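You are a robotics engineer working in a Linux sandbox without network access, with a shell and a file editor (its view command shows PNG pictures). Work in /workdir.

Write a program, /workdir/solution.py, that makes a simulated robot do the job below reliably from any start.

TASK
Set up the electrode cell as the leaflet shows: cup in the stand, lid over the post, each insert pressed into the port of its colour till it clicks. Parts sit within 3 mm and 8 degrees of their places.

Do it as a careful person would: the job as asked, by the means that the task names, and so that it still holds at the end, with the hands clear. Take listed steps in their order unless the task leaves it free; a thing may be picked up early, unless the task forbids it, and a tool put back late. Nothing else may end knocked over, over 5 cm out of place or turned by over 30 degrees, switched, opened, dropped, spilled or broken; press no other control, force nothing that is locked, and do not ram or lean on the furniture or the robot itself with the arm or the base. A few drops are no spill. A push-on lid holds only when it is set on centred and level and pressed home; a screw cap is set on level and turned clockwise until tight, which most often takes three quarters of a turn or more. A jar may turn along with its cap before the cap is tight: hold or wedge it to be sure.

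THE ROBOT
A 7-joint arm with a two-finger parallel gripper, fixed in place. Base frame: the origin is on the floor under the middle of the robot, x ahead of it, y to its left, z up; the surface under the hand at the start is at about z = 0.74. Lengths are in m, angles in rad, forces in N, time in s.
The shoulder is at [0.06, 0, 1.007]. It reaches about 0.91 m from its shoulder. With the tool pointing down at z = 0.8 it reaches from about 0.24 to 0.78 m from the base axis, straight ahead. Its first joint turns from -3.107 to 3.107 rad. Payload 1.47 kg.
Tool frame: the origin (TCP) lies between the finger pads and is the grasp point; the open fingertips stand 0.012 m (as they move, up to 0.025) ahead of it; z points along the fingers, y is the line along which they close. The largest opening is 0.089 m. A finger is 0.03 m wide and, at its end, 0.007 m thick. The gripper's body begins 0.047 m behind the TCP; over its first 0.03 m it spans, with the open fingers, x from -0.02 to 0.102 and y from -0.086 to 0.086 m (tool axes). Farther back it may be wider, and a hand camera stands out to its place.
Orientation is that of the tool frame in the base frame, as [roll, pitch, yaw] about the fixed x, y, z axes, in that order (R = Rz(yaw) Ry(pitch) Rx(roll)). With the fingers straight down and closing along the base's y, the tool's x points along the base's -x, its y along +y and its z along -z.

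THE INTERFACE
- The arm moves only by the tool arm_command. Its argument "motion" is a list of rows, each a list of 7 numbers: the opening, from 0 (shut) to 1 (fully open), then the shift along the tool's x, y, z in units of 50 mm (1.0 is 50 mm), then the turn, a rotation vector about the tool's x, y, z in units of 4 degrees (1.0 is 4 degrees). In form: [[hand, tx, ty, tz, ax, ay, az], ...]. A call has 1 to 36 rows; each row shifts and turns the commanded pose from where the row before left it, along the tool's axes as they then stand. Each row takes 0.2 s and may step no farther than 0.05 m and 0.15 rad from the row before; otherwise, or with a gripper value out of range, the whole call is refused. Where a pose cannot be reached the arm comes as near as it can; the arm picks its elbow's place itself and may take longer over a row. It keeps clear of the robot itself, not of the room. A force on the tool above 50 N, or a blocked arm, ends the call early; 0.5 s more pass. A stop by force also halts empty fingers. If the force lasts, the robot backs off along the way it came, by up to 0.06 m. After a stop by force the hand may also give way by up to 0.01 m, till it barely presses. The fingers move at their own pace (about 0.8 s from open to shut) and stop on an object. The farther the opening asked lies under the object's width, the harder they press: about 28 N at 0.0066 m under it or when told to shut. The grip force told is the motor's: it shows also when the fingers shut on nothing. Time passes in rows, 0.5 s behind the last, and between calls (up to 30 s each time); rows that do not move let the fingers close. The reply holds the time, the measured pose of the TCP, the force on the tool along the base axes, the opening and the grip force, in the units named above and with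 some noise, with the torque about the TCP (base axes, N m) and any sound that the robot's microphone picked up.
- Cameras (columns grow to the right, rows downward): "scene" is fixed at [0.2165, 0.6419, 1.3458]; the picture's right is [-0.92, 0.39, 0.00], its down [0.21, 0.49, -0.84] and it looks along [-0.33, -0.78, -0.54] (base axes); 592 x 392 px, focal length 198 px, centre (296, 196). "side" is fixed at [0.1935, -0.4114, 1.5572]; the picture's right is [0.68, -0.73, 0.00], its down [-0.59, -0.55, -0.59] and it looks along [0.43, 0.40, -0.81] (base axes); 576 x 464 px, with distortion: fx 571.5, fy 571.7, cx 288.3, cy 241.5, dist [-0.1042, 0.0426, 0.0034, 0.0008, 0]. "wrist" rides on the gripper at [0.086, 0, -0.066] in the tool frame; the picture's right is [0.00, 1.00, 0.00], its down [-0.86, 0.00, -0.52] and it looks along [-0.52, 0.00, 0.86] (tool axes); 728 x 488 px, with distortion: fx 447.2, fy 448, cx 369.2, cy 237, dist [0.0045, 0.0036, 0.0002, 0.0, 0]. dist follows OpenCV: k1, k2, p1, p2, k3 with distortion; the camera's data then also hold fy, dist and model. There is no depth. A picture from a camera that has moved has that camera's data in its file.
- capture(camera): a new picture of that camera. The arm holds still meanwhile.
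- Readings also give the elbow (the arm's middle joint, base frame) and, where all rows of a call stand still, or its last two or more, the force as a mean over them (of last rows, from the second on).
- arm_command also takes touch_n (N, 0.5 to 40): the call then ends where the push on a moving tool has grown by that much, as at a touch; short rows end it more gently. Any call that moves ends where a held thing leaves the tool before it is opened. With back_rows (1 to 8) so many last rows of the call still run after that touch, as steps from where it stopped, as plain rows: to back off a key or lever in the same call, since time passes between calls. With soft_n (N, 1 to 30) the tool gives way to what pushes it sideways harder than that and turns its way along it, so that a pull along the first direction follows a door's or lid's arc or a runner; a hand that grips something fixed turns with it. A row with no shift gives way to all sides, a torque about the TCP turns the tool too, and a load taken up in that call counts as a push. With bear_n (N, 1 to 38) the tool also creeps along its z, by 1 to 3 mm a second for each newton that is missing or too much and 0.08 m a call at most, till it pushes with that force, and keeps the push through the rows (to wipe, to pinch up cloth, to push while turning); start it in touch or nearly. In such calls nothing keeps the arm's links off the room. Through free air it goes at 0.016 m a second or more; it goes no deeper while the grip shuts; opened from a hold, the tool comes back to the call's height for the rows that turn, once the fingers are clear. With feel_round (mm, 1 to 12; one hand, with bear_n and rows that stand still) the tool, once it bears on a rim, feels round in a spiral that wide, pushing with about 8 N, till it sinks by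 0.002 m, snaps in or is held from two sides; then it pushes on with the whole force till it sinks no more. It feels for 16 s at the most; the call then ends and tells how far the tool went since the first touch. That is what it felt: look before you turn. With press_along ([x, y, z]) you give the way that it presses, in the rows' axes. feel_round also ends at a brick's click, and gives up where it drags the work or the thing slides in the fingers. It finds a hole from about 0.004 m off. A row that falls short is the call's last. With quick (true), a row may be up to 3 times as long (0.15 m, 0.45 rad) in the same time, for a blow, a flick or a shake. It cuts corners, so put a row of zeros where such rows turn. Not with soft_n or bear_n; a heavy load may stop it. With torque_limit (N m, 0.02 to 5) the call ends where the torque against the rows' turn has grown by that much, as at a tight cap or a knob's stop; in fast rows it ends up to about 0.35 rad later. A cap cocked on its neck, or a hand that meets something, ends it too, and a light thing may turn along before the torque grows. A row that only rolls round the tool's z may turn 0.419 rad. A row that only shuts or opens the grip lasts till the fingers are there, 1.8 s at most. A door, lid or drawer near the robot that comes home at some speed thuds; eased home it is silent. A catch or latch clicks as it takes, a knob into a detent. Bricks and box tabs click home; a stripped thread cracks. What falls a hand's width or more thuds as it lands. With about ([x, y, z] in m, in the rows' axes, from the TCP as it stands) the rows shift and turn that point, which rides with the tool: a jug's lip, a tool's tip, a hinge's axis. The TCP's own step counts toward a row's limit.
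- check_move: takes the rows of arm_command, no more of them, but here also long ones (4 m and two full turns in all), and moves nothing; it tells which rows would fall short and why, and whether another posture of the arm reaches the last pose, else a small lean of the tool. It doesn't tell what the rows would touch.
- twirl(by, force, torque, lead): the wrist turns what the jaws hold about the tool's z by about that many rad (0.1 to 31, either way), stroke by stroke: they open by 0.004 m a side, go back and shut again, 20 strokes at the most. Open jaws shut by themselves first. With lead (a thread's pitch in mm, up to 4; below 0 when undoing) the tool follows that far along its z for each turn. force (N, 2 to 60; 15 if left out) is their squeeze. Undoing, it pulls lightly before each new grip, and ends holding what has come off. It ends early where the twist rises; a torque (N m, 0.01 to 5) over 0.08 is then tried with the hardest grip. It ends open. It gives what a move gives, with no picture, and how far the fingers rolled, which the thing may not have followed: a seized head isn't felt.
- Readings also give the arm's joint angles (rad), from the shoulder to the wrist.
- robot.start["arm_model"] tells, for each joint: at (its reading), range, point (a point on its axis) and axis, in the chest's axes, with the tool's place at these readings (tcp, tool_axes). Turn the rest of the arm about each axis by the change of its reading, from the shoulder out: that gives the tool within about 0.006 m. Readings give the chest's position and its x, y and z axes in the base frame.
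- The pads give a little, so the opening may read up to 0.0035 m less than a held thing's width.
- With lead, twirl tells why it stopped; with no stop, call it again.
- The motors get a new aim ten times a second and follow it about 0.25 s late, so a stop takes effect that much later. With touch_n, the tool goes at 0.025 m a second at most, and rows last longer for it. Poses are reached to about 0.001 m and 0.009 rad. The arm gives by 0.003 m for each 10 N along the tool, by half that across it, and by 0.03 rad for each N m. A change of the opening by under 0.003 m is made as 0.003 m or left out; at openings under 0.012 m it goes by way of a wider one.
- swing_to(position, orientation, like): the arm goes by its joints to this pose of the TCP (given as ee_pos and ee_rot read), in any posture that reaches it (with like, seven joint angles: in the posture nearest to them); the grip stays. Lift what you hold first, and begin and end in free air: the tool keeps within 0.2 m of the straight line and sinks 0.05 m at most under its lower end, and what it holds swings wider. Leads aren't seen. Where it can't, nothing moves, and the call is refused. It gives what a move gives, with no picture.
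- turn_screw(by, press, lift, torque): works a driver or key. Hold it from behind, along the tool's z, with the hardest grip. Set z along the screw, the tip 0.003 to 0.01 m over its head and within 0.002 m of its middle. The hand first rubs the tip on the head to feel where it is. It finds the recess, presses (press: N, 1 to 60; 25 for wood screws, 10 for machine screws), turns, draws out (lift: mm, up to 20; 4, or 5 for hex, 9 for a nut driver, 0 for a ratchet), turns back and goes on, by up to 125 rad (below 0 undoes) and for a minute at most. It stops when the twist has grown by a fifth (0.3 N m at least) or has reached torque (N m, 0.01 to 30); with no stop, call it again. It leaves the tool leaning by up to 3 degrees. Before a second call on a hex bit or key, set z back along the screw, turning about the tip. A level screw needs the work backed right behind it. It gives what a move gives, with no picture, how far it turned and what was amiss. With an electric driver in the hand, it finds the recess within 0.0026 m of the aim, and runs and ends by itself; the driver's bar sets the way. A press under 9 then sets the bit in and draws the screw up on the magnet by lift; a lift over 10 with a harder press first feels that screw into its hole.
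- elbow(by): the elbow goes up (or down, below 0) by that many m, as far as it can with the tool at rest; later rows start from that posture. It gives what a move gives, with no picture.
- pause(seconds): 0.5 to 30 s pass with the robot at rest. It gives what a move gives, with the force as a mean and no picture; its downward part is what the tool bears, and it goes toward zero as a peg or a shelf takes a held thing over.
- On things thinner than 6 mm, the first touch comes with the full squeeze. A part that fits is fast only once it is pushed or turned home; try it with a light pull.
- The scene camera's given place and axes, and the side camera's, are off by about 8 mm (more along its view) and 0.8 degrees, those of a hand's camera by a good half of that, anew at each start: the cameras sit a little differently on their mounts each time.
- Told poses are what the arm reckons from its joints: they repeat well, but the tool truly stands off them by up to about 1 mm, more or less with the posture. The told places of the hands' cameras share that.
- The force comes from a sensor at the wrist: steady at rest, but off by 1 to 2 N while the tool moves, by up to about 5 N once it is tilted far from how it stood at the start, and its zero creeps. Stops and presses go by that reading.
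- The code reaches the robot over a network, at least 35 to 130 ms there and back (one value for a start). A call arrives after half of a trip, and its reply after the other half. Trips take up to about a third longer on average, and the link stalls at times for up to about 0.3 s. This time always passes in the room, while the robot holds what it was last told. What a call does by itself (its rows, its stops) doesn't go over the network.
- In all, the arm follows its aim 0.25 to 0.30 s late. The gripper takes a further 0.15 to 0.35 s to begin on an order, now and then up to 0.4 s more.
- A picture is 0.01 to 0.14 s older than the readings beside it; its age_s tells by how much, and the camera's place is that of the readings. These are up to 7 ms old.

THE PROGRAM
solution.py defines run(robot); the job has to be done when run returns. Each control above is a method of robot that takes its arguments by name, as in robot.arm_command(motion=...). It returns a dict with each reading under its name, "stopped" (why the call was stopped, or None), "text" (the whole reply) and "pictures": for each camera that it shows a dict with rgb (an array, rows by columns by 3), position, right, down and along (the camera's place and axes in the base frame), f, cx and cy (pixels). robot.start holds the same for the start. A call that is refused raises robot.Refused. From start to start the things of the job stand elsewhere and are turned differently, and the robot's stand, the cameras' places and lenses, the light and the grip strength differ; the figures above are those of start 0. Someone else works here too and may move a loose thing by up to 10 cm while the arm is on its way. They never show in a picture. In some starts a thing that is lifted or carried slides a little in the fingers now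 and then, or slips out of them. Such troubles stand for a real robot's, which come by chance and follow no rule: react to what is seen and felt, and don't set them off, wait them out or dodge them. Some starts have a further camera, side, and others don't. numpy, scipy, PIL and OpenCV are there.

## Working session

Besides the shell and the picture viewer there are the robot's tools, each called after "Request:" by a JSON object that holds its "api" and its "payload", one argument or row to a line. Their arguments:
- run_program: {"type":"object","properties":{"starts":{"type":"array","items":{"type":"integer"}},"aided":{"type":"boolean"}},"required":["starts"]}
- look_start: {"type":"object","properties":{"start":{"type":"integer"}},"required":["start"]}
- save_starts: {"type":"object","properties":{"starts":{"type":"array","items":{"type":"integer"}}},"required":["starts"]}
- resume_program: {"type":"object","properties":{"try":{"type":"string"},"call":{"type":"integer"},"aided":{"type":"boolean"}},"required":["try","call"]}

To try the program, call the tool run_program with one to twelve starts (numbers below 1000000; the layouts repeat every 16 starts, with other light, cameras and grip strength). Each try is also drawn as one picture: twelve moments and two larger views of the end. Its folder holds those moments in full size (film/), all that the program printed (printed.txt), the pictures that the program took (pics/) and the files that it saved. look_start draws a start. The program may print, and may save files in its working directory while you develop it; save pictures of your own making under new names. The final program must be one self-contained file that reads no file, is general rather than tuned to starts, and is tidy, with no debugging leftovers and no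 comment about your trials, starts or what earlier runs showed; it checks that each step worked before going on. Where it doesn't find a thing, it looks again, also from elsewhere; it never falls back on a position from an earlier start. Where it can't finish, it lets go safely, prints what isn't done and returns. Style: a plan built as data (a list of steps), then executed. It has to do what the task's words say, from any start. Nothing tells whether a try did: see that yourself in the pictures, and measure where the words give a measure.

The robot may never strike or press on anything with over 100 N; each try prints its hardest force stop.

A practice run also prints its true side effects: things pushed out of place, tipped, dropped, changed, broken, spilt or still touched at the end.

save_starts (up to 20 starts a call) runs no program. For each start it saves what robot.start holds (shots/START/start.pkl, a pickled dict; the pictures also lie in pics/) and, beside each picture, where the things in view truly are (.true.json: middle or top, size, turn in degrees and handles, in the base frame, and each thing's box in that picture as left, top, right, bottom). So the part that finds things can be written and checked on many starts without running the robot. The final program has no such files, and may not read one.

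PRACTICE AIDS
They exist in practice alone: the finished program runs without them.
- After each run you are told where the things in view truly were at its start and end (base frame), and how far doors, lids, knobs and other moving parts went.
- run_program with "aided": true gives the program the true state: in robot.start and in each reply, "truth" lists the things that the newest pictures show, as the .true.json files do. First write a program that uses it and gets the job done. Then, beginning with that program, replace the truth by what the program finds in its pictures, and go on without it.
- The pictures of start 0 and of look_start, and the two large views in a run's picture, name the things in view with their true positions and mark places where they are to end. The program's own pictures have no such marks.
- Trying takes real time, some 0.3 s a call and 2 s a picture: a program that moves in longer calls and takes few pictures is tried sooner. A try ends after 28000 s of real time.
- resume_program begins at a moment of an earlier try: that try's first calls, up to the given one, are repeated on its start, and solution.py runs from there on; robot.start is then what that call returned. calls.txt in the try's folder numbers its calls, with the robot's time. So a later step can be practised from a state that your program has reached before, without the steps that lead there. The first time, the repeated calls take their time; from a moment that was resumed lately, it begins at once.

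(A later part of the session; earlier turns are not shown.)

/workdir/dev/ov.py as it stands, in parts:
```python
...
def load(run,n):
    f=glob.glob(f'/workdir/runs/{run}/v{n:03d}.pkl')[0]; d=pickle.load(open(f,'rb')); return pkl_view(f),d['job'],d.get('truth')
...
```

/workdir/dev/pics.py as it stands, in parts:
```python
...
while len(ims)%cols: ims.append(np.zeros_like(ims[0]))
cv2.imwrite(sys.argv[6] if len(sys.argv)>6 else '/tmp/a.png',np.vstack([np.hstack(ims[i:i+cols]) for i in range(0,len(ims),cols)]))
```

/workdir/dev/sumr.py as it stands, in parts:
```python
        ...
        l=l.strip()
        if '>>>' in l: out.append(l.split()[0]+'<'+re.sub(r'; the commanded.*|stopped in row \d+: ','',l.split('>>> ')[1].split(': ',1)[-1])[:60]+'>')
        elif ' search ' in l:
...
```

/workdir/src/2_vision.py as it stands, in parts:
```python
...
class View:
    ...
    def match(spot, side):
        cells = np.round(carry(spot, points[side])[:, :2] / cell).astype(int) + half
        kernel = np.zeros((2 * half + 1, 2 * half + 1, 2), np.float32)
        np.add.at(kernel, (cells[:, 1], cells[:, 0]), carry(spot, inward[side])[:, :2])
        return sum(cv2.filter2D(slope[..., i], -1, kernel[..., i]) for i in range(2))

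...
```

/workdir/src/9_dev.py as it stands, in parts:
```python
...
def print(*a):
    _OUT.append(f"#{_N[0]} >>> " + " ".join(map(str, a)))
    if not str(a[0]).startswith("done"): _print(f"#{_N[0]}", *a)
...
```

Request:
{"api": "run_program", "payload": {
  "starts": [330,331,332,333,334,335,336,337,338,339],
  "aided": true
}}

```text
start 330: the program ran to its end; ended at 275 s after 132 calls; force stops 0; side effects: none; picture: runs/029_start330/film.png
truly, at the start (base frame, m): cell stand middle [0.668, 0.139, 0.797], turned 67.0 degrees; glass cell cup middle [0.631, 0.46, 0.781], turned -134.0 degrees; cell lid middle [0.622, 0.308, 0.757], turned -3.0 degrees; port stopper middle [0.631, -0.134, 0.816], turned -85.0 degrees; gas inlet tube middle [0.628, -0.098, 0.803], turned -85.0 degrees; counter electrode middle [0.625, -0.062, 0.812], turned -85.0 degrees; reference electrode middle [0.621, -0.027, 0.819], turned -85.0 degrees; working electrode middle [0.618, 0.009, 0.827], turned -85.0 degrees; cell parts board middle [0.586, 0.354, 0.744], turned -90.0 degrees; electrode holder middle [0.625, -0.062, 0.778], turned -85.0 degrees
truly, at the end (base frame, m): cell stand middle [0.668, 0.139, 0.797], turned 67.0 degrees; glass cell cup middle [0.672, 0.137, 0.797], turned -108.0 degrees; cell lid middle [0.629, 0.311, 0.757], turned -15.0 degrees; port stopper middle [0.631, -0.134, 0.816], turned -85.0 degrees; gas inlet tube middle [0.628, -0.098, 0.803], turned -85.0 degrees; counter electrode middle [0.625, -0.062, 0.812], turned -85.0 degrees; reference electrode middle [0.621, -0.027, 0.819], turned -85.0 degrees; working electrode middle [0.618, 0.009, 0.827], turned -85.0 degrees; cell leaflet middle [0.867, 0.157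, 0.873], turned -90.0 degrees; electrode holder middle [0.625, -0.062, 0.778], turned -85.0 degrees; cell parts board middle [0.586, 0.354, 0.744], turned -90.0 degrees; blue scrub top middle [0.847, -0.232, 0.788], its own corners (two of the hem, then the upper outer ends) [[0.753, -0.241, 0.747], [0.857, -0.213, 0.746], [0.766, -0.362, 0.756], [0.778, -0.173, 0.745]], the middle of its top edge [0.957, -0.265, 0.749], 12% lying open; laundry basket middle [0.855, -0.255, 0.785], turned -90.0 degrees
#48 cup in the stand: the hand was stopped on its way: practice drop

start 331: the program ran to its end; ended at 538 s after 231 calls; force stops 0; side effects: none; picture: runs/029_start331/film.png
truly, at the start (base frame, m): cell stand middle [0.641, 0.092, 0.797], turned -156.0 degrees; glass cell cup middle [0.59, 0.411, 0.783], turned -99.0 degrees; cell lid middle [0.537, 0.296, 0.753], turned 83.0 degrees; port stopper middle [0.598, -0.213, 0.816], turned -92.0 degrees; gas inlet tube middle [0.599, -0.177, 0.803], turned -92.0 degrees; counter electrode middle [0.6, -0.141, 0.812], turned -92.0 degrees; reference electrode middle [0.602, -0.105, 0.819], turned -92.0 degrees; working electrode middle [0.603, -0.069, 0.827], turned -92.0 degrees; electrode holder middle [0.6, -0.141, 0.778], turned -92.0 degrees
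truly, at the end (base frame, m): cell stand middle [0.651, 0.078, 0.797], turned -157.0 degrees; glass cell cup middle [0.649, 0.083, 0.797], turned -163.0 degrees; cell lid middle [0.559, 0.148, 0.75], turned -129.0 degrees; port stopper middle [0.598, -0.213, 0.816], turned -92.0 degrees; gas inlet tube middle [0.599, -0.177, 0.803], turned -92.0 degrees; counter electrode middle [0.6, -0.141, 0.812], turned -92.0 degrees; reference electrode middle [0.602, -0.105, 0.819], turned -92.0 degrees; working electrode middle [0.603, -0.069, 0.827], turned -92.0 degrees; cell parts board middle [0.608, 0.334, 0.744], turned -87.0 degrees; cell leaflet middle [0.85, 0.119, 0.873], turned -95.0 degrees; electrode holder middle [0.6, -0.141, 0.778], turned -92.0 degrees
#77 lid over the post: the hand was stopped on its way: practice drop
#94 lid over the post: the fingers did not close on the lid
#109 lid over the post: the fingers did not close on the lid
#120 lid over the post: the fingers did not close on the lid
#136 lid over the post: the fingers did not close on the lid
#151 lid over the post: the fingers did not close on the lid
#169 lid over the post: the fingers did not close on the lid
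#194 lid over the post: the fingers did not close on the lid
#210 lid over the post: the fingers did not close on the lid
#230 lid over the post: the fingers did not close on the lid
#230 not done: lid over the post

start 332: the program ran to its end; ended at 354 s after 178 calls; force stops 0; side effects: none; picture: runs/029_start332/film.png
truly, at the start (base frame, m): cell stand middle [0.739, 0.089, 0.797], turned -82.0 degrees; glass cell cup middle [0.718, 0.329, 0.783], turned 86.0 degrees; cell lid middle [0.724, 0.227, 0.757], turned -125.0 degrees; port stopper middle [0.704, -0.178, 0.816], turned -82.0 degrees; gas inlet tube middle [0.699, -0.142, 0.803], turned -82.0 degrees; counter electrode middle [0.693, -0.106, 0.812], turned -82.0 degrees; reference electrode middle [0.688, -0.071, 0.819], turned -82.0 degrees; working electrode middle [0.683, -0.035, 0.827], turned -82.0 degrees
truly, at the end (base frame, m): cell stand middle [0.739, 0.089, 0.797], turned -82.0 degrees; glass cell cup middle [0.734, 0.088, 0.797], turned 90.0 degrees; cell lid middle [0.746, 0.09, 0.834], turned -83.0 degrees; port stopper middle [0.713, -0.008, 0.764], turned -96.0 degrees; gas inlet tube middle [0.698, -0.142, 0.803], turned -82.0 degrees; counter electrode middle [0.693, -0.106, 0.812], turned -82.0 degrees; reference electrode middle [0.688, -0.071, 0.819], turned -82.0 degrees; working electrode middle [0.683, -0.035, 0.827], turned -82.0 degrees
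#105 black insert in its port: the hand was stopped on its way: practice drop
#124 black insert in its port: the hand was stopped on its way: out of reach
#131 black insert in its port: the hand was stopped on its way: out of reach
#138 black insert in its port: the hand was stopped on its way: out of reach
#145 black insert in its port: the hand was stopped on its way: out of reach
#151 black insert in its port: the hand was stopped on its way: out of reach
#158 black insert in its port: the hand was stopped on its way: out of reach
#166 black insert in its port: something is in the hand's way
#169 black insert in its port: the hand was stopped on its way: out of reach
#175 black insert in its port: the hand was stopped on its way: out of reach
#178 not done: black insert in its port; black insert clicked home

start 333: the program ran to its end; ended at 521 s after 277 calls; force stops 0; side effects: none; picture: runs/029_start333/film.png
truly, at the start (base frame, m): cell stand middle [0.531, 0.015, 0.797], turned -108.0 degrees; glass cell cup middle [0.623, 0.297, 0.78], turned 116.0 degrees; cell lid middle [0.557, 0.197, 0.757], turned 28.0 degrees; port stopper middle [0.567, -0.327, 0.816], turned -73.0 degrees; gas inlet tube middle [0.556, -0.292, 0.803], turned -73.0 degrees; counter electrode middle [0.545, -0.258, 0.812], turned -73.0 degrees; reference electrode middle [0.535, -0.224, 0.819], turned -73.0 degrees; working electrode middle [0.524, -0.189, 0.827], turned -73.0 degrees; cell parts board middle [0.535, 0.217, 0.744], turned -100.0 degrees
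truly, at the end (base frame, m): cell stand middle [0.531, 0.015, 0.797], turned -108.0 degrees; glass cell cup middle [0.526, 0.016, 0.797], turned 117.0 degrees; cell lid middle [0.538, 0.012, 0.834], turned -107.0 degrees; port stopper middle [0.511, 0.02, 0.844], turned 130.0 degrees; gas inlet tube middle [0.556, -0.292, 0.803], turned -73.0 degrees; counter electrode middle [0.545, -0.258, 0.812], turned -73.0 degrees; reference electrode middle [0.535, -0.224, 0.819], turned -73.0 degrees; working electrode middle [0.524, -0.189, 0.827], turned -73.0 degrees; cell parts board middle [0.535, 0.217, 0.744], turned -100.0 degrees; cell leaflet middle [0.789, -0.003, 0.873], turned -82.0 degrees; electrode holder middle [0.545, -0.258, 0.778], turned -73.0 degrees
#99 black insert in its port: the hand was stopped on its way: practice drop
#116 black insert in its port: the hand met something on its way to the black
#128 black insert in its port: the hand met something on its way to the black
#137 black insert in its port: the fingers did not close on the black
#163 black insert in its port: the fingers did not close on the black
#189 black insert in its port: the fingers did not close on the black

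start 334: the program ran to its end; ended at 524 s after 290 calls; force stops 0; side effects: none; picture: runs/029_start334/film.png
truly, at the start (base frame, m): cell stand middle [0.691, 0.036, 0.797], turned -144.0 degrees; glass cell cup middle [0.779, 0.202, 0.781], turned -5.0 degrees; cell lid middle [0.646, 0.194, 0.755], turned -171.0 degrees; port stopper middle [0.699, -0.259, 0.816], turned -105.0 degrees; gas inlet tube middle [0.708, -0.224, 0.803], turned -105.0 degrees; counter electrode middle [0.718, -0.189, 0.812], turned -105.0 degrees; reference electrode middle [0.727, -0.155, 0.819], turned -105.0 degrees; working electrode middle [0.737, -0.12, 0.827], turned -105.0 degrees; electrode holder middle [0.718, -0.189, 0.778], turned -105.0 degrees
truly, at the end (base frame, m): cell stand middle [0.691, 0.036, 0.797], turned -144.0 degrees; glass cell cup middle [0.687, 0.04, 0.797], turned -36.0 degrees; cell lid middle [0.694, 0.03, 0.834], turned -144.0 degrees; port stopper middle [0.678, 0.053, 0.844], turned -115.0 degrees; gas inlet tube middle [0.672, 0.035, 0.832], turned -82.0 degrees; counter electrode middle [0.696, 0.053, 0.841], turned 19.0 degrees; reference electrode middle [0.727, -0.155, 0.819], turned -105.0 degrees; working electrode middle [0.737, -0.12, 0.827], turned -105.0 degrees; cell parts board middle [0.716, 0.24, 0.744], turned -96.0 degrees; cell leaflet middle [0.962, 0.109, 0.873], turned -92.0 degrees; electrode holder middle [0.718, -0.189, 0.778], turned -105.0 degrees
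#189 red insert in its port: the hand was stopped on its way: practice drop

start 335: the program ran to its end; ended at 394 s after 196 calls; force stops 0; side effects: none; picture: runs/029_start335/film.png
truly, at the start (base frame, m): cell stand middle [0.651, 0.041, 0.797], turned -2.0 degrees; glass cell cup middle [0.659, 0.327, 0.783], turned 14.0 degrees; cell lid middle [0.654, 0.231, 0.757], turned 165.0 degrees; port stopper middle [0.66, -0.281, 0.816], turned -84.0 degrees; gas inlet tube middle [0.656, -0.245, 0.803], turned -84.0 degrees; counter electrode middle [0.652, -0.209, 0.812], turned -84.0 degrees; reference electrode middle [0.649, -0.173, 0.819], turned -84.0 degrees; working electrode middle [0.645, -0.137, 0.827], turned -84.0 degrees; electrode holder middle [0.652, -0.209, 0.778], turned -84.0 degrees
truly, at the end (base frame, m): cell stand middle [0.651, 0.041, 0.797], turned -2.0 degrees; glass cell cup middle [0.651, 0.036, 0.797], turned 45.0 degrees; cell lid middle [0.651, 0.048, 0.834], turned -3.0 degrees; port stopper middle [0.66, -0.281, 0.816], turned -84.0 degrees; gas inlet tube middle [0.656, -0.245, 0.803], turned -84.0 degrees; counter electrode middle [0.652, -0.209, 0.812], turned -84.0 degrees; reference electrode middle [0.649, -0.173, 0.819], turned -84.0 degrees; working electrode middle [0.645, -0.137, 0.827], turned -84.0 degrees; cell leaflet middle [0.892, 0.071, 0.873], turned -95.0 degrees; electrode holder middle [0.652, -0.209, 0.778], turned -84.0 degrees; cell parts board middle [0.674, 0.275, 0.744], turned -106.0 degrees
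#88 lid over the post: the hand was stopped on its way: practice drop
#145 lid over the post: the hand was stopped on its way: stopped in row 3: the held thing left the tool; the commanded pose is now the measured one

start 336: the program ran to its end; ended at 649 s after 379 calls; force stops 0; side effects: none; picture: runs/029_start336/film.png
truly, at the start (base frame, m): cell stand middle [0.562, -0.027, 0.797], turned 176.0 degrees; glass cell cup middle [0.573, 0.269, 0.783], turned 103.0 degrees; cell lid middle [0.598, 0.128, 0.757], turned -105.0 degrees; port stopper middle [0.583, -0.34, 0.816], turned -98.0 degrees; gas inlet tube middle [0.588, -0.304, 0.803], turned -98.0 degrees; counter electrode middle [0.593, -0.269, 0.812], turned -98.0 degrees; reference electrode middle [0.598, -0.233, 0.819], turned -98.0 degrees; working electrode middle [0.602, -0.197, 0.827], turned -98.0 degrees; electrode holder middle [0.593, -0.269, 0.778], turned -98.0 degrees; cell leaflet middle [0.808, 0.031, 0.873], turned -90.0 degrees
truly, at the end (base frame, m): cell stand middle [0.562, -0.027, 0.797], turned 176.0 degrees; glass cell cup middle [0.562, -0.022, 0.797], turned 164.0 degrees; cell lid middle [0.561, -0.035, 0.834], turned 178.0 degrees; port stopper middle [0.562, -0.007, 0.844], turned -101.0 degrees; gas inlet tube middle [0.547, -0.017, 0.832], turned -146.0 degrees; counter electrode middle [0.576, -0.018, 0.841], turned -71.0 degrees; reference electrode middle [0.552, -0.034, 0.848], turned -69.0 degrees; working electrode middle [0.57, -0.035, 0.855], turned -96.0 degrees; cell leaflet middle [0.808, 0.031, 0.873], turned -90.0 degrees; electrode holder middle [0.593, -0.268, 0.778], turned -98.0 degrees; cell parts board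 middle [0.61, 0.218, 0.744], turned -79.0 degrees
#300 green insert in its port: the hand was stopped on its way: practice drop

start 337: the program ran to its end; ended at 623 s after 316 calls; force stops 0; side effects: none; picture: runs/029_start337/film.png
truly, at the start (base frame, m): cell stand middle [0.611, 0.097, 0.797], turned -114.0 degrees; glass cell cup middle [0.516, 0.414, 0.781], turned -31.0 degrees; cell lid middle [0.521, 0.249, 0.757], turned -29.0 degrees; port stopper middle [0.579, -0.233, 0.816], turned -96.0 degrees; gas inlet tube middle [0.583, -0.197, 0.803], turned -96.0 degrees; counter electrode middle [0.587, -0.162, 0.812], turned -96.0 degrees; reference electrode middle [0.591, -0.126, 0.819], turned -96.0 degrees; working electrode middle [0.595, -0.09, 0.827], turned -96.0 degrees; cell parts board middle [0.544, 0.31, 0.744], turned -73.0 degrees
truly, at the end (base frame, m): cell stand middle [0.611, 0.097, 0.797], turned -114.0 degrees; glass cell cup middle [0.606, 0.099, 0.797], turned -46.0 degrees; cell lid middle [0.617, 0.094, 0.834], turned -114.0 degrees; port stopper middle [0.591, 0.105, 0.844], turned -93.0 degrees; gas inlet tube middle [0.595, 0.088, 0.832], turned -92.0 degrees; counter electrode middle [0.607, 0.115, 0.841], turned -26.0 degrees; reference electrode middle [0.591, -0.126, 0.819], turned -96.0 degrees; working electrode middle [0.595, -0.09, 0.827], turned -96.0 degrees; cell leaflet middle [0.816, 0.146, 0.873], turned -89.0 degrees; cell parts board middle [0.544, 0.31, 0.744], turned -73.0 degrees; electrode holder middle [0.587, -0.162, 0.778], turned -96.0 degrees
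#186 red insert in its port: the hand was stopped on its way: practice drop
#199 red insert in its port: something is in the hand's way
#204 red insert in its port: something is in the hand's way
#208 red insert in its port: something is in the hand's way
#212 red insert in its port: something is in the hand's way
#219 red insert in its port: the hand met something on its way to the red
#227 red insert in its port: the hand met something on its way to the red
#232 red insert in its port: something is in the hand's way
#236 red insert in its port: something is in the hand's way

start 338: the program ran to its end; ended at 1103 s after 512 calls; force stops 0; side effects: none; picture: runs/029_start338/film.png
truly, at the start (base frame, m): cell stand middle [0.561, 0.141, 0.797], turned 9.0 degrees; glass cell cup middle [0.585, 0.444, 0.783], turned 18.0 degrees; cell lid middle [0.618, 0.287, 0.757], turned -86.0 degrees; port stopper middle [0.568, -0.184, 0.816], turned -75.0 degrees; gas inlet tube middle [0.559, -0.149, 0.803], turned -75.0 degrees; counter electrode middle [0.55, -0.115, 0.812], turned -75.0 degrees; reference electrode middle [0.541, -0.08, 0.819], turned -75.0 degrees; working electrode middle [0.532, -0.045, 0.827], turned -75.0 degrees; electrode holder middle [0.55, -0.115, 0.778], turned -75.0 degrees
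truly, at the end (base frame, m): cell stand middle [0.561, 0.141, 0.797], turned 9.0 degrees; glass cell cup middle [0.824, 0.728, 0.767], turned -131.0 degrees; cell lid middle [0.618, 0.287, 0.757], turned -86.0 degrees; port stopper middle [0.568, -0.184, 0.816], turned -75.0 degrees; gas inlet tube middle [0.559, -0.149, 0.803], turned -75.0 degrees; counter electrode middle [0.55, -0.115, 0.812], turned -75.0 degrees; reference electrode middle [0.541, -0.08, 0.819], turned -75.0 degrees; working electrode middle [0.532, -0.045, 0.827], turned -75.0 degrees; electrode holder middle [0.55, -0.115, 0.778], turned -75.0 degrees
#46 cup in the stand: the hand was stopped on its way: practice drop
#99 cup in the stand: the cup was not found
#153 cup in the stand: the cup was not found
#203 cup in the stand: the cup was not found
#255 cup in the stand: the cup was not found
#306 cup in the stand: the cup was not found
#357 cup in the stand: the cup was not found
#408 cup in the stand: the cup was not found
#461 cup in the stand: the cup was not found
#512 cup in the stand: the cup was not found
#512 not done: cup in the stand

start 339: the program ran to its end; ended at 395 s after 196 calls; force stops 0; side effects: none; picture: runs/029_start339/film.png
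truly, at the start (base frame, m): cell stand middle [0.707, -0.06, 0.797], turned 36.0 degrees; glass cell cup middle [0.707, 0.201, 0.783], turned -11.0 degrees; cell lid middle [0.6, 0.236, 0.755], turned 72.0 degrees; port stopper middle [0.645, -0.363, 0.816], turned -82.0 degrees; gas inlet tube middle [0.64, -0.328, 0.803], turned -82.0 degrees; counter electrode middle [0.635, -0.292, 0.812], turned -82.0 degrees; reference electrode middle [0.63, -0.256, 0.819], turned -82.0 degrees; working electrode middle [0.625, -0.221, 0.827], turned -82.0 degrees; electrode holder middle [0.635, -0.292, 0.778], turned -82.0 degrees
truly, at the end (base frame, m): 
#100 black insert in its port: the hand was stopped on its way: practice drop
#141 black insert in its port: the hand was stopped on its way: out of reach
#147 black insert in its port: the hand was stopped on its way: out of reach
#154 black insert in its port: the hand was stopped on its way: out of reach
#160 black insert in its port: the hand was stopped on its way: out of reach
#167 black insert in its port: the hand was stopped on its way: out of reach
#174 black insert in its port: the hand was stopped on its way: out of reach
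#180 black insert in its port: the hand was stopped on its way: out of reach
#186 black insert in its port: the hand was stopped on its way: out of reach
#193 black insert in its port: the hand was stopped on its way: out of reach
#196 not done: black insert in its port; black insert clicked home
```

```bash
cd /workdir && cp old/solution_021.py solution.py; for s in 332 339; do awk '/DROP/{f=1} f' runs/029_start$s/notes.txt | grep -v "track" | sed 's/arm_c//; s/the commanded.*//' | cut -c1-190 | awk '/out of reach/{n++} n<2' | tail -24; echo; done
```

```text
#104 DROP black [0.7145, 0.0141, 0.9589]
  .105 t188.1  13  p[0.7145, 0.0141, 0.9589] F[0.32, -0.1, -0.05] w0.0 g22.6 j7 1.192 
#105 >>> black insert in its port: the hand was stopped on its way: practice drop
  .106 t189.4  3  p[0.7144, 0.0142, 0.9646] F[0.17, -0.2, -0.07] w0.0 g22.7 j7 1.194 
  .107 t191.7  8  p[0.4997, 0.0145, 0.9642] F[-0.51, -0.04, -0.26] w0.0 g22.7 j7 1.264 
  .108 t194.0 swing 0 ['position=[0.45, 0.0, 1.15]', 'orientation=[3.141592653589793, 0.0, 0.0]', 'like=[0.0, 0.0, 0.0, 1.8, 0.0, 1.3, 0.0]'] p[0.449, 0.0002, 1.151] F[0.1, 0.0, 0.1] w0.0 g2
  .109 t195.5  4  p[0.4496, -0.0001, 1.1898] F[0.12, -0.12, -0.16] w0.0 g22.8 j7 0.002 
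#110 search black None
  .111 t198.5  9  p[0.673, 0.011, 1.0613] F[0.6, 0.59, -0.66] w0.0 g22.7 j7 -0.009 
  .112 t199.8  3  p[0.6719, 0.0115, 1.0635] F[-0.02, 0.5, -0.65] w0.0 g22.7 j7 0.007 
  .113 t201.1  3  p[0.6729, 0.0123, 1.0634] F[-0.25, 0.62, -0.52] w0.0 g23.4 j7 -0.005 
  .114 t203.5  3  p[0.6734, 0.0115, 1.0636] F[-0.11, 0.56, -0.62] w0.0888 g0.1 j7 -0.007 
#115 search black None
  .116 t208.0  13  p[0.7016, 0.1418, 1.0396] F[0.41, 0.29, -0.24] w0.0888 g0.0 j7 -0.984 
  .117 t209.3  3  p[0.7016, 0.1415, 1.0399] F[0.2, 0.24, -0.43] w0.0888 g0.0 j7 -0.983 
#118 search black None
  .119 t213.5  12  p[0.6065, 0.0926, 1.0384] F[0.21, -0.08, -0.24] w0.0888 g0.1 j7 -2.251 
  .120 t214.7  3  p[0.6073, 0.0932, 1.038] F[0.23, 0.0, -0.24] w0.0888 g0.0 j7 -2.25 
#121 search black [721.6 -14.0 745.8] h-39.5 z[0.771 -0.637] s0.93/94
  .122 t217.8  3  p[0.6073, 0.0931, 1.0381] F[0.21, 0.08, -0.22] w0.03 g0.1 j7 -2.25 
  .123 t224.1  27  p[0.7256, -0.0189, 0.9656] F[0.36, -0.3, 0.1] w0.03 g0.0 j7 0.632 
  .124 t227.8  32 ['touch_n=8'] p[0.7274, -0.0195, 0.8971] F[0.0, -0.4, 0.0] w0.03 g0.0 j7 0.651 {'out of reach, approached as far as the arm can': 'row 15 (row 15: the arm is stretched; sho

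  .119 t206.9  3  p[0.6398, -0.3069, 1.0382] F[-0.17, 0.21, 0.04] w0.0296 g0.0 j7 0.958 
  .120 t209.8  11  p[0.7907, -0.1146, 0.9692] F[0.19, 0.53, 0.23] w0.0296 g0.1 j7 0.384 
  .121 t217.2  34 ['touch_n=8'] p[0.7915, -0.1152, 0.812] F[0.22, 0.45, 0.37] w0.0296 g0.1 j7 0.421 
#122 search black None
  .123 t219.5  5  p[0.792, -0.1153, 0.9005] F[0.03, 0.29, 0.65] w0.0296 g0.0 j7 0.401 
  .124 t221.5  7  p[0.7407, -0.1053, 1.0586] F[-0.26, 0.5, 0.15] w0.0296 g0.2 j7 -0.021 
  .125 t222.7  3  p[0.7407, -0.1052, 1.0584] F[0.13, 0.34, 0.16] w0.0296 g0.1 j7 -0.021 
  .126 t224.7  3  p[0.7405, -0.1044, 1.0583] F[0.14, 0.28, 0.03] w0.0883 g0.1 j7 -0.03 
#127 search black None
  .128 t228.8  13  p[0.7544, 0.0139, 1.0332] F[-0.15, 0.2, 0.0] w0.0883 g0.1 j7 -1.009 
  .129 t230.0  3  p[0.7552, 0.0142, 1.0333] F[-0.1, 0.0, 0.09] w0.0883 g0.1 j7 -1.009 
#130 search black None
  .131 t234.8  12  p[0.6981, -0.0264, 1.0368] F[-0.45, 0.34, 0.12] w0.0883 g0.1 j7 -2.269 
  .132 t236.0  3  p[0.6982, -0.0263, 1.0367] F[-0.09, 0.16, 0.42] w0.0883 g0.1 j7 -2.269 
#133 search black None
  .134 t245.1  32  p[0.7228, -0.2258, 1.0354] F[-0.58, 0.32, 0.06] w0.0883 g0.1 j7 0.97 
  .135 t246.3  3  p[0.7227, -0.2257, 1.0355] F[-0.47, 0.14, 0.28] w0.0883 g0.0 j7 0.965 
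#136 search black None
  .137 t251.3  12  p[0.6789, -0.1754, 1.0367] F[-0.54, 0.14, 0.07] w0.0883 g0.0 j7 2.218 
  .138 t252.5  3  p[0.679, -0.1754, 1.0366] F[-0.39, 0.2, 0.12] w0.0883 g0.1 j7 2.218 
#139 search black [794.6 -120.5 737.7] h-154.5 z[-0.903 -0.429] s0.70/94
#139 approach ['black'] (112.23 63.74 -229.97) 87.811 [791.2 -111.7 756.6] h115.4 z[-0.025 -0.039] (-0.019 1.00 1.34) 36.492
  .140 t257.3  14  p[0.7875, -0.1114, 0.9636] F[-0.15, 0.24, 0.21] w0.0883 g0.1 j7 0.932 
  .141 t262.5  34 ['touch_n=8'] p[0.7881, -0.1115, 0.8556] F[-0.4, 0.4, 0.0] w0.0883 g0.0 j7 0.967 {'out of reach, approached as far as the arm can': 'row 23 (row 23: the arm is stretched; s
```

```bash
cd /workdir && awk '/DROP/{f=1} f' runs/029_start331/notes.txt | sed 's/arm_c//; s/the commanded.*//; s/the force on the tool changed by as much as was asked/touch/' | cut -c1-190 | head -48
```

```text
#76 DROP lid [0.5891, 0.2012, 0.902]
  .77 t136.9  19  p[0.5891, 0.2012, 0.902] F[-0.01, 0.08, -0.11] w0.0 g21.9 j7 -0.363 
#77 >>> lid over the post: the hand was stopped on its way: practice drop
  .78 t138.3  4  p[0.5892, 0.2014, 0.9664] F[-0.13, 0.0, 0.39] w0.0 g21.5 j7 -0.401 
  .79 t140.0  5  p[0.5, 0.2015, 0.9663] F[-0.35, 0.14, -0.01] w0.0 g21.8 j7 -0.41 
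  .80 t141.8 swing 0 ['position=[0.45, 0.0, 1.15]', 'orientation=[3.141592653589793, 0.0, 0.0]', 'like=[0.0, 0.0, 0.0, 1.8, 0.0, 1.3, 0.0]'] p[0.4497, -0.0006, 1.1498] F[-0.5, -0.1, 0.0] w0.
  .81 t144.0  8  p[0.5477, 0.191, 1.0568] F[0.62, 0.41, -0.04] w0.0 g21.9 j7 -0.026 
  .82 t145.3  3  p[0.5478, 0.1908, 1.0569] F[-0.14, -0.04, -0.05] w0.0 g21.4 j7 -0.026 
  .83 t147.3  3  p[0.5473, 0.19, 1.0567] F[-0.11, 0.12, -0.06] w0.0888 g0.0 j7 -0.028 
#84 search lid [619.3 195.0 741.1] h99.5 z[0.006 -0.014] s1.00/202
  .85 t150.2  3  p[0.5473, 0.19, 1.0568] F[-0.14, 0.11, -0.09] w0.076 g0.1 j7 -0.028 
  .86 t156.2  26  p[0.6147, 0.1976, 0.9695] F[-0.06, 0.12, -0.19] w0.076 g0.1 j7 -2.653 
  .87 t163.2  32 ['touch_n=8'] p[0.6153, 0.198, 0.8242] F[-0.13, 0.23, -0.07] w0.076 g0.1 j7 -2.47 
#88 track lid [619.3 194.8 740.3] h99.3 z[0.001 -0.002] s0.88/202 [619.3 194.8 740.3] h99.3 z[0.002 -0.002] s0.89/202
#88 approach ['lid'] (0.024 -0.33 -1.88) 0.624 [615.3 197.7 772.3] h8.0 z[0.242 -0.174] (0.17 -2.44 0.58) 1.448
  .89 t164.8  3  p[0.6157, 0.1978, 0.8232] F[0.02, 0.17, -0.17] w0.076 g0.1 j7 -2.48 
  .90 t169.4  24 ['touch_n=3'] p[0.6158, 0.1975, 0.7712] F[-0.1, -0.1, 0.3] w0.076 g0.1 j7 -2.407 {'stopped in row 20': 'touch; 
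#90 floor lid True 4.180 (-0.10 -0.10 0.30)
  .91 t170.7  3  p[0.6157, 0.1974, 0.7762] F[-0.19, 0.04, 0.03] w0.076 g0.0 j7 -2.414 
  .92 t172.5  3  p[0.6138, 0.2047, 0.7791] F[-1.26, 2.85, 2.48] w0.0112 g27.5 j7 -2.412 
  .93 t175.9  3  p[0.6152, 0.2055, 0.7819] F[0.08, 0.01, 0.08] w0.0764 g0.0 j7 -2.416 
  .94 t177.3  4  p[0.6162, 0.1975, 0.8221] F[-0.19, 0.01, 0.08] w0.0764 g0.0 j7 -2.471 
#94 >>> lid over the post: the fingers did not close on the lid
  .95 t178.6  3  p[0.6161, 0.1974, 0.8219] F[0.01, 0.13, -0.14] w0.0764 g0.1 j7 -2.471 
  .96 t180.5  6  p[0.616, 0.1976, 0.9697] F[0.05, 0.01, 0.12] w0.0764 g0.0 j7 -2.651 
  .97 t186.3  26  p[0.6181, 0.1991, 0.9688] F[-0.24, 0.08, -0.17] w0.0764 g0.0 j7 0.344 
  .98 t193.2  31 ['touch_n=8'] p[0.6184, 0.2003, 0.8253] F[-0.02, 0.27, -0.08] w0.0764 g0.0 j7 0.435 
#99 track lid [621.1 195.8 746.9] h98.7 z[0.031 0.020] s0.32/202 [621.7 194.9 748.9] h98.0 z[0.082 -0.054] s0.34/202
#99 search lid [615.3 178.6 740.2] h77.6 z[0.001 0.001] s0.95/202
#99 approach ['lid'] (-5.69 -17.74 -3.07) 23.841 [612.7 182.6 772.2] h166.3 z[0.160 -0.248] (0.15 1.01 0.72) 1.821
  .100 t196.1  6  p[0.6179, 0.2003, 0.9695] F[-0.25, -0.04, 0.12] w0.0764 g0.1 j7 0.347 
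  .101 t197.9  6  p[0.6125, 0.1828, 0.9687] F[-0.06, -0.05, -0.15] w0.0764 g0.1 j7 0.749 
  .102 t205.1  32 ['touch_n=8'] p[0.6131, 0.182, 0.821] F[-0.15, 0.22, -0.3] w0.0764 g0.1 j7 0.836 
#103 track lid [615.1 178.4 740.4] h77.6 z[0.003 0.000] s0.98/202 [615.1 178.4 740.4] h77.6 z[0.003 0.001] s0.98/202
#103 approach ['lid'] (-0.68 0.40 1.41) 0.388 [612.4 182.4 772.4] h166.3 z[0.162 -0.249] (0.15 1.01 0.71) 1.752
  .104 t206.7  3  p[0.6131, 0.1818, 0.8222] F[-0.1, 0.08, -0.19] w0.0764 g0.1 j7 0.836 
  .105 t211.3  24 ['touch_n=3'] p[0.6131, 0.1819, 0.7708] F[-0.4, 0.1, 0.2] w0.0769 g0.2 j7 0.871 {'stopped in row 20': 'touch; 
#105 floor lid True 3.810 (-0.40 0.10 0.20)
  .106 t212.5  3  p[0.6131, 0.1813, 0.776] F[-0.06, 0.07, -0.02] w0.0764 g0.1 j7 0.866 
  .107 t214.4  3  p[0.6125, 0.1847, 0.7765] F[-0.5, 2.17, -0.05] w0.0504 g27.7 j7 0.871 
  .108 t216.2  3  p[0.6131, 0.1819, 0.7765] F[-0.24, 0.71, -0.11] w0.0764 g0.0 j7 0.866 
  .109 t217.7  4  p[0.613, 0.1816, 0.8227] F[-0.35, 0.02, 0.05] w0.0764 g0.0 j7 0.834 
#109 >>> lid over the post: the fingers did not close on the lid
  .110 t218.9  3  p[0.613, 0.1815, 0.8226] F[-0.17, 0.04, -0.06] w0.0764 g0.1 j7 0.834 
  .111 t220.9  6  p[0.6133, 0.182, 0.9686] F[-0.24, -0.08, 0.26] w0.0764 g0.1 j7 0.738 
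  .112 t226.9  27  p[0.6135, 0.1816, 0.9687] F[-0.03, 0.02, -0.07] w0.0764 g0.0 j7 -2.313 
  .113 t233.8  31 ['touch_n=8'] p[0.612, 0.1813, 0.8254] F[-0.25, -0.08, 0.12] w0.0764 g0.0 j7 -2.161 
#114 track lid [609.6 180.5 749.4] h76.8 z[-0.037 0.122] s0.34/202 [614.0 175.7 740.1] h76.9 z[0.005 -0.002] s0.80/202
```

```bash
cd /workdir && cat > dev/after2.py <<'E'
import sys,re,glob,pickle,cv2,numpy as np
# after2.py run:call ... -> crops round the lost part
ims=[]
for a in sys.argv[1:]:
    run,n=a.split(':'); d=pickle.load(open(f'/workdir/runs/{run}/v{int(n):03d}.pkl','rb')); im=cv2.imdecode(d['rgb'],1)[:,:,::-1].copy()
    cv2.putText(im,a[-12:],(5,22),0,.7,(0,0,255),2); ims.append(cv2.resize(im,None,fx=.7,fy=.7,interpolation=cv2.INTER_AREA))
    lost=list(d['job']['fell']); NAME={'black':'port stopper','yellow':'gas inlet tube','red':'counter electrode','blue':'reference electrode','green':'working electrode','lid':'cell lid','cup':'glass cell cup'}
    print(a,[(t['centre'],t['tilt'],t['yaw']) for t in d['truth'] or [] if t['name'] in [NAME[l] for l in lost]])
while len(ims)%3: ims.append(np.zeros_like(ims[0]))
cv2.imwrite('/tmp/a.png',np.vstack([np.hstack(ims[i:i+3]) for i in range(0,len(ims),3)]))
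E
for s in 337 333 339; do awk '/DROP/{f=1} f' runs/029_start$s/notes.txt | grep "search\|DROP" | head -4 | cut -c1-120; done
python3 dev/after2.py 029_start332:121 029_start339:118 029_start331:84 029_start337:$(awk '/DROP/{f=1} f' runs/029_start337/notes.txt | grep "search red \[" | head -1 | cut -c2-4) 029_start333:$(awk '/DROP/{f=1} f' runs/029_start333/notes.txt | grep "search black \[" | head -1 | cut -c2-4) 029_start339:127
```

```text
#185 DROP red [0.5878, -0.1605, 1.0286]
#190 search red None
#194 search red [678.0 -113.9 744.0] h-108.2 z[-0.312 -0.950] s0.86/84
#224 search red [677.3 -113.6 744.4] h-107.5 z[-0.301 -0.954] s0.80/83
#98 DROP black [0.5411, -0.178, 0.9593]
#104 search black None
#109 search black [594.5 -216.5 746.5] h-21.2 z[0.932 -0.361] s1.00/94
#143 search black None
#99 DROP black [0.687, -0.1953, 0.9595]
#105 search black None
#109 search black None
#112 search black None
029_start332:121 [([0.713, -0.008, 0.764], 0, -96.0)]
029_start339:118 []
029_start331:84 [([0.607, 0.193, 0.75], 180, -81.0)]
029_start337:194 [([0.678, -0.111, 0.747], 90, -17.0)]
029_start333:109 [([0.596, -0.216, 0.747], 90, 69.0)]
029_start339:127 []
```

View /tmp/a.png

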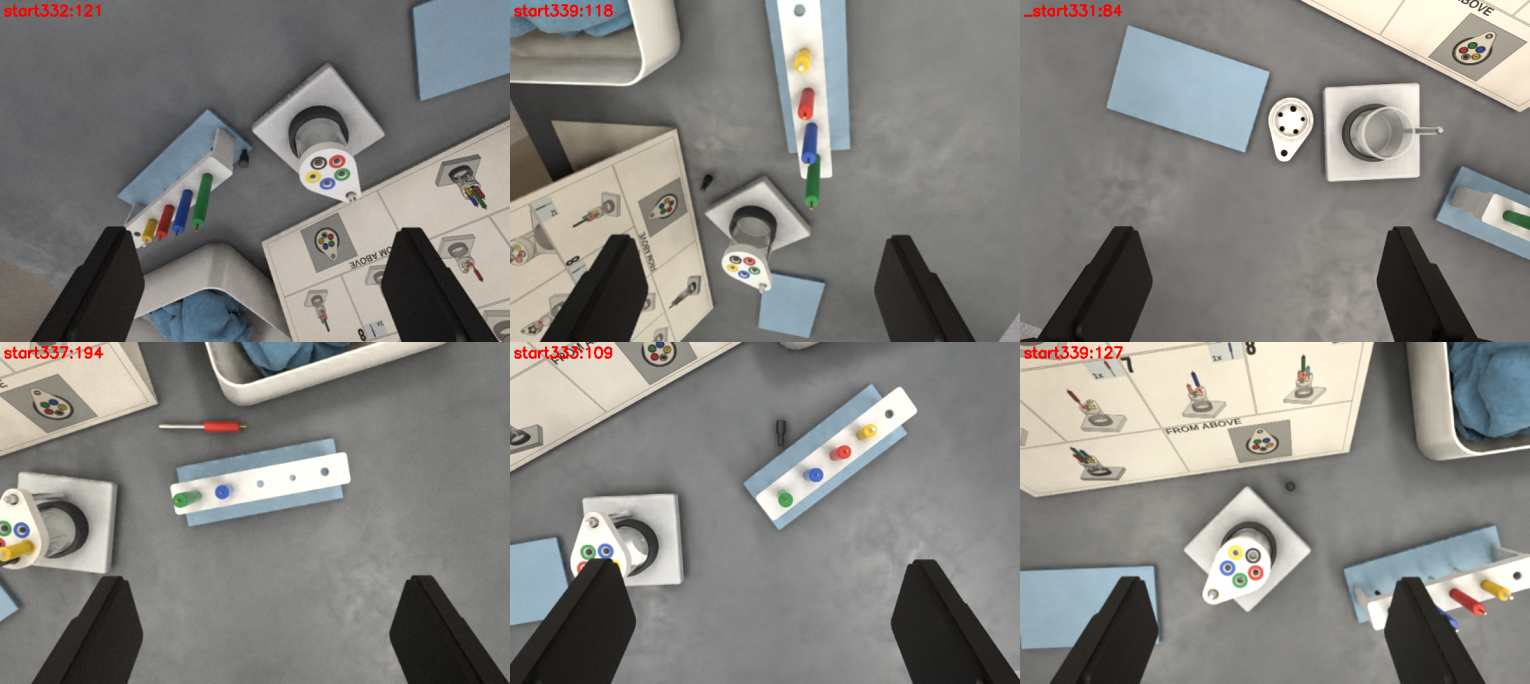

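```bash
cd /workdir && cat > dev/t_land.py <<'E'
import re,glob,pickle,os,collections,numpy as np
NAME={'black':'port stopper','yellow':'gas inlet tube','red':'counter electrode','blue':'reference electrode','green':'working electrode','lid':'cell lid','cup':'glass cell cup'}
rows=collections.defaultdict(list)
for r in sorted(glob.glob('/workdir/runs/*_start*')):
    if not os.path.exists(r+'/log.pkl') or not os.path.exists(r+'/notes.txt'): continue
    txt=open(r+'/notes.txt').read(); L=pickle.load(open(r+'/log.pkl','rb'))
    ev=[(int(m.group(1)),m.group(2),'forced') for m in re.finditer(r'#(\d+) DROP (\w+) \[',txt)]
    ev+=[(int(m.group(1)),m.group(2),'natural') for m in re.finditer(r'#(\d+) >>> (\w+) .*(?:left the tool|left the fingers)',txt)]
    for n,name,kind in ev:
        if name not in NAME: continue
        for c,kw,rep in L[n:n+40]:
            t=[t for t in rep.get('truth') or [] if t['name']==NAME[name]] if c=='capture' else []
            if t: rows[name].append((r[-12:].strip('/'),kind[0],[round(v*1000) for v in t[0]['centre']],t[0]['tilt'])); break
for k,v in rows.items():
    print(k,len(v)); print('   '+' | '.join(f"{a.split('_')[0][-3:]}/{a.split('start')[1]}{b} {c[0]},{c[1]},{c[2]} t{d}" for a,b,c,d in v))
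E
python3 dev/t_land.py; cat dev/x_resume.py | head -30; cat dev/x_land.py
```

```text
lid 29
   007/3n 756,45,750 t180 | 008/0n 591,126,758 t18 | 008/6n 592,256,757 t0 | 011/32f 525,89,750 t180 | 014/55n 537,119,750 t180 | 014/55n 460,232,749 t0 | 014/55n 534,254,750 t180 | 015/66f 633,243,750 t180 | 015/67f 567,-55,750 t180 | 015/68f 725,56,834 t0 | 015/69f 683,-26,846 t18 | 015/70f 568,203,757 t13 | 015/72f 631,225,757 t0 | 015/74f 582,222,750 t1 | 015/75f 469,132,750 t180 | 015/75n 423,188,749 t0 | 015/76f 750,200,755 t169 | 015/77f 574,87,758 t39 | 015/78f 676,121,762 t8 | 018/200n 696,335,750 t180 | 018/200n 54,364,10 t180 | 020/112n 466,101,750 t180 | 020/112n 584,463,749 t0 | 020/112n 593,470,749 t0 | 020/124n 720,229,757 t0 | 020/127n 656,288,757 t0 | 029/331f 607,193,750 t180 | 029/335f 645,192,757 t180 | 029/335n 416,219,750 t180
cup 24
   011/32f 655,54,768 t90 | 012/32f 672,92,767 t90 | 012/33f 647,288,767 t90 | 012/38f 633,339,776 t90 | 012/44f 702,343,775 t90 | 015/75n 589,417,783 t0 | 015/79n 573,312,768 t90 | 016/80f 422,283,768 t90 | 016/81f 617,214,779 t170 | 016/82f 666,485,768 t90 | 016/82n 5287,15185,-60029 t145 | 016/83f 732,77,775 t0 | 016/86f 598,243,794 t90 | 016/88f 466,229,768 t90 | 016/88n 291,285,768 t90 | 016/88n 326,324,768 t90 | 016/88n 319,318,768 t90 | 016/92f 720,238,802 t0 | 016/95f 656,347,775 t90 | 020/124n 684,340,780 t15 | 026/301n 702,291,768 t90 | 026/301n 313,340,775 t0 | 029/330f 730,250,768 t90 | 029/338f 824,728,767 t90
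black 8
   011/34f 651,113,747 t90 | 011/35f 800,-222,747 t90 | 011/36f 669,-76,747 t90 | 020/124f 709,-110,832 t0 | 026/305n 302,358,747 t90 | 027/301n 594,-22,747 t90 | 029/332f 713,-8,764 t0 | 029/333f 596,-216,747 t90
red 7
   011/34f 346,-619,7 t90 | 011/35f 354,-482,7 t90 | 011/36f 571,-82,747 t90 | 020/118f 460,-77,747 t90 | 020/127f 767,-166,747 t90 | 029/334f 681,-81,747 t90 | 029/337f 678,-111,747 t90
blue 3
   011/34f 343,335,747 t90 | 011/35f 541,-122,747 t90 | 011/36f 703,-45,756 t101
green 4
   011/34f 468,28,747 t90 | 011/35f 695,-59,856 t0 | 011/36f 807,243,747 t90 | 029/336f 656,-79,747 t90
yellow 8
   011/35f 786,-216,747 t90 | 011/36f 748,-72,747 t90 | 020/112f 590,-317,806 t8 | 020/112n 457,-126,747 t90 | 020/113f 548,47,747 t90 | 020/115f 637,-324,804 t3 | 020/119f 642,-94,755 t90 | 020/121f 591,-120,747 t90

_LAYOUT = {320: ((.562, -.027, 176), (.583, -.340), (.602, -.197), (.62, -.03)),
           202: ((.668, .139, 67), (.631, -.134), (.618, .009), (.76, -.02))}
def _dev_run(robot):
    (sx, sy, sa), first, last, fell = _LAYOUT[_CASE]
    job = Job(robot)
    job.where['stand'] = pose((sx, sy, .762), turn(np.radians(sa) * UP)) @ pose(-.005 * Y)
    job.where['cup'] = job.seat('cup'); job.where['lid'] = job.seat('lid'); job.seated = ['cup', 'lid']
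    first, last = np.array([*first, .8155]), np.array([*last, .8155])
    for i, c in enumerate(INSERTS):
        if i: job.where[c] = pose(first + (last - first) * i / 4)
    steps = box(np.linspace(-0.17, 1.17, 20), (-0.1, 0, 0.1), (0,))
    job.rack = first - 0.01 * UP + steps @ np.array([last - first, np.cross(UP, last - first), UP])
    job.arm.grip(FULL_OPENING)
    job.where['lid'] = job.calibrate_camera()
    job.fell['black'] = pose((*fell, .9))

    del PLAN[5:], PLAN[:3]

    globals()['Job'] = lambda robot: job
    _run(robot)

def _dev_run(robot):
    job = Job(robot); job.get_bearings()
    kind = _RNG.choice(['big', 'ins', 'ins'])
    def drop(name, lo, hi):
        _DROPS[name] = _RNG.uniform(lo, hi)
        try: job.put(name)
        except Trouble as t:
            job.still_holding()
            if name in job.fell:
                for yaw in (0, 1.4): job.look_at(np.array([*job.fell[name][:2, 3], BENCH_Z]), yaw)
    if kind == 'big':
        seat = dict(job.where)
        drop('cup', .06, .3)
        job.where['cup'] = job.seat('cup'); drop('lid', .08, .35)
    else:
        job.put('cup')
        for _ in range(3):
            try: job.put('lid'); break
            except Trouble: job.still_holding()
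        for c in INSERTS: drop(c, .09, .38)
    job.arm.grip(FULL_OPENING)
    for x, y, yaw in LOOKOUTS[:3]: job.look_at(np.array([x, y, BENCH_Z]), yaw)
```

```bash
cd /workdir && cat > dev/t_grips.py <<'E'
import re,glob,os,collections,numpy as np,sys
res=collections.defaultdict(list)
for r in sorted(glob.glob('/workdir/runs/'+(sys.argv[1] if len(sys.argv)>1 else '0[12]*')+'_start*')):
    if not os.path.exists(r+'/notes.txt'): continue
    g=None;fl=None
    for l in open(r+'/notes.txt'):
        m=re.match(r"#\d+ approach \['(\w+)'\] \(.*?\) \S+ \[(.*?)\] h(\S+) z\[(\S+) (\S+)\]",l)
        if m: g=m
        m=re.match(r"#\d+ floor (\w+) (\w+) (\S+)",l)
        if m and g: fl=(m.group(1),float(m.group(3)),g)
        if fl and (' load ' in l or 'did not close' in l or 'met something' in l):
            name,off,g=fl; h=np.radians(float(g.group(3))); z=np.array([float(g.group(4)),float(g.group(5))])
            roll=abs(z@[-np.sin(h),np.cos(h)]); lean=z@[np.cos(h),np.sin(h)]
            if 'met something' not in l: res[('lid' if name=='lid' else 'black' if name=='black' else 'long',round(roll*10)/10,round(abs(lean)/.15)*15)].append(('+' if ' load ' in l else '-')+f'{off:.0f}')
            fl=None
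for k in sorted(res): print(k,' '.join(res[k]))
E
python3 dev/t_grips.py
```

```text
('black', 0.0, 0) +-0 +1 +1 +7 +1 +1 +10 +1 +3 +2 +2 +1 +2 +1 +7 +2 +1 +1 +3 +2 +3 +3 +2 +1 +0 -10 +2 +1 +1 +1 -2 -1 -1 -2 -1 -3 -1 -2 -2 +2 +1 +2 +1
('black', 0.0, 15) +1 -2 +1 +2 +2 +3
('black', 0.1, 0) +3
('black', 0.1, 15) +6 +3
('black', 0.2, 15) +6 +0 -11 -9 -8
('black', 0.3, 15) +5
('lid', 0.0, 0) +0
('lid', 0.0, 30) +-1
('lid', 0.0, 45) +-0 +-0
('lid', 0.2, 0) -10
('lid', 0.2, 15) -4 -4 -4 -2 -1 -2 -1 -1
('lid', 0.3, 0) -2
('long', 0.0, 0) --1 +-0 +1 +2
('long', 0.1, 15) +-1
('long', 0.2, 15) +0 +1
```

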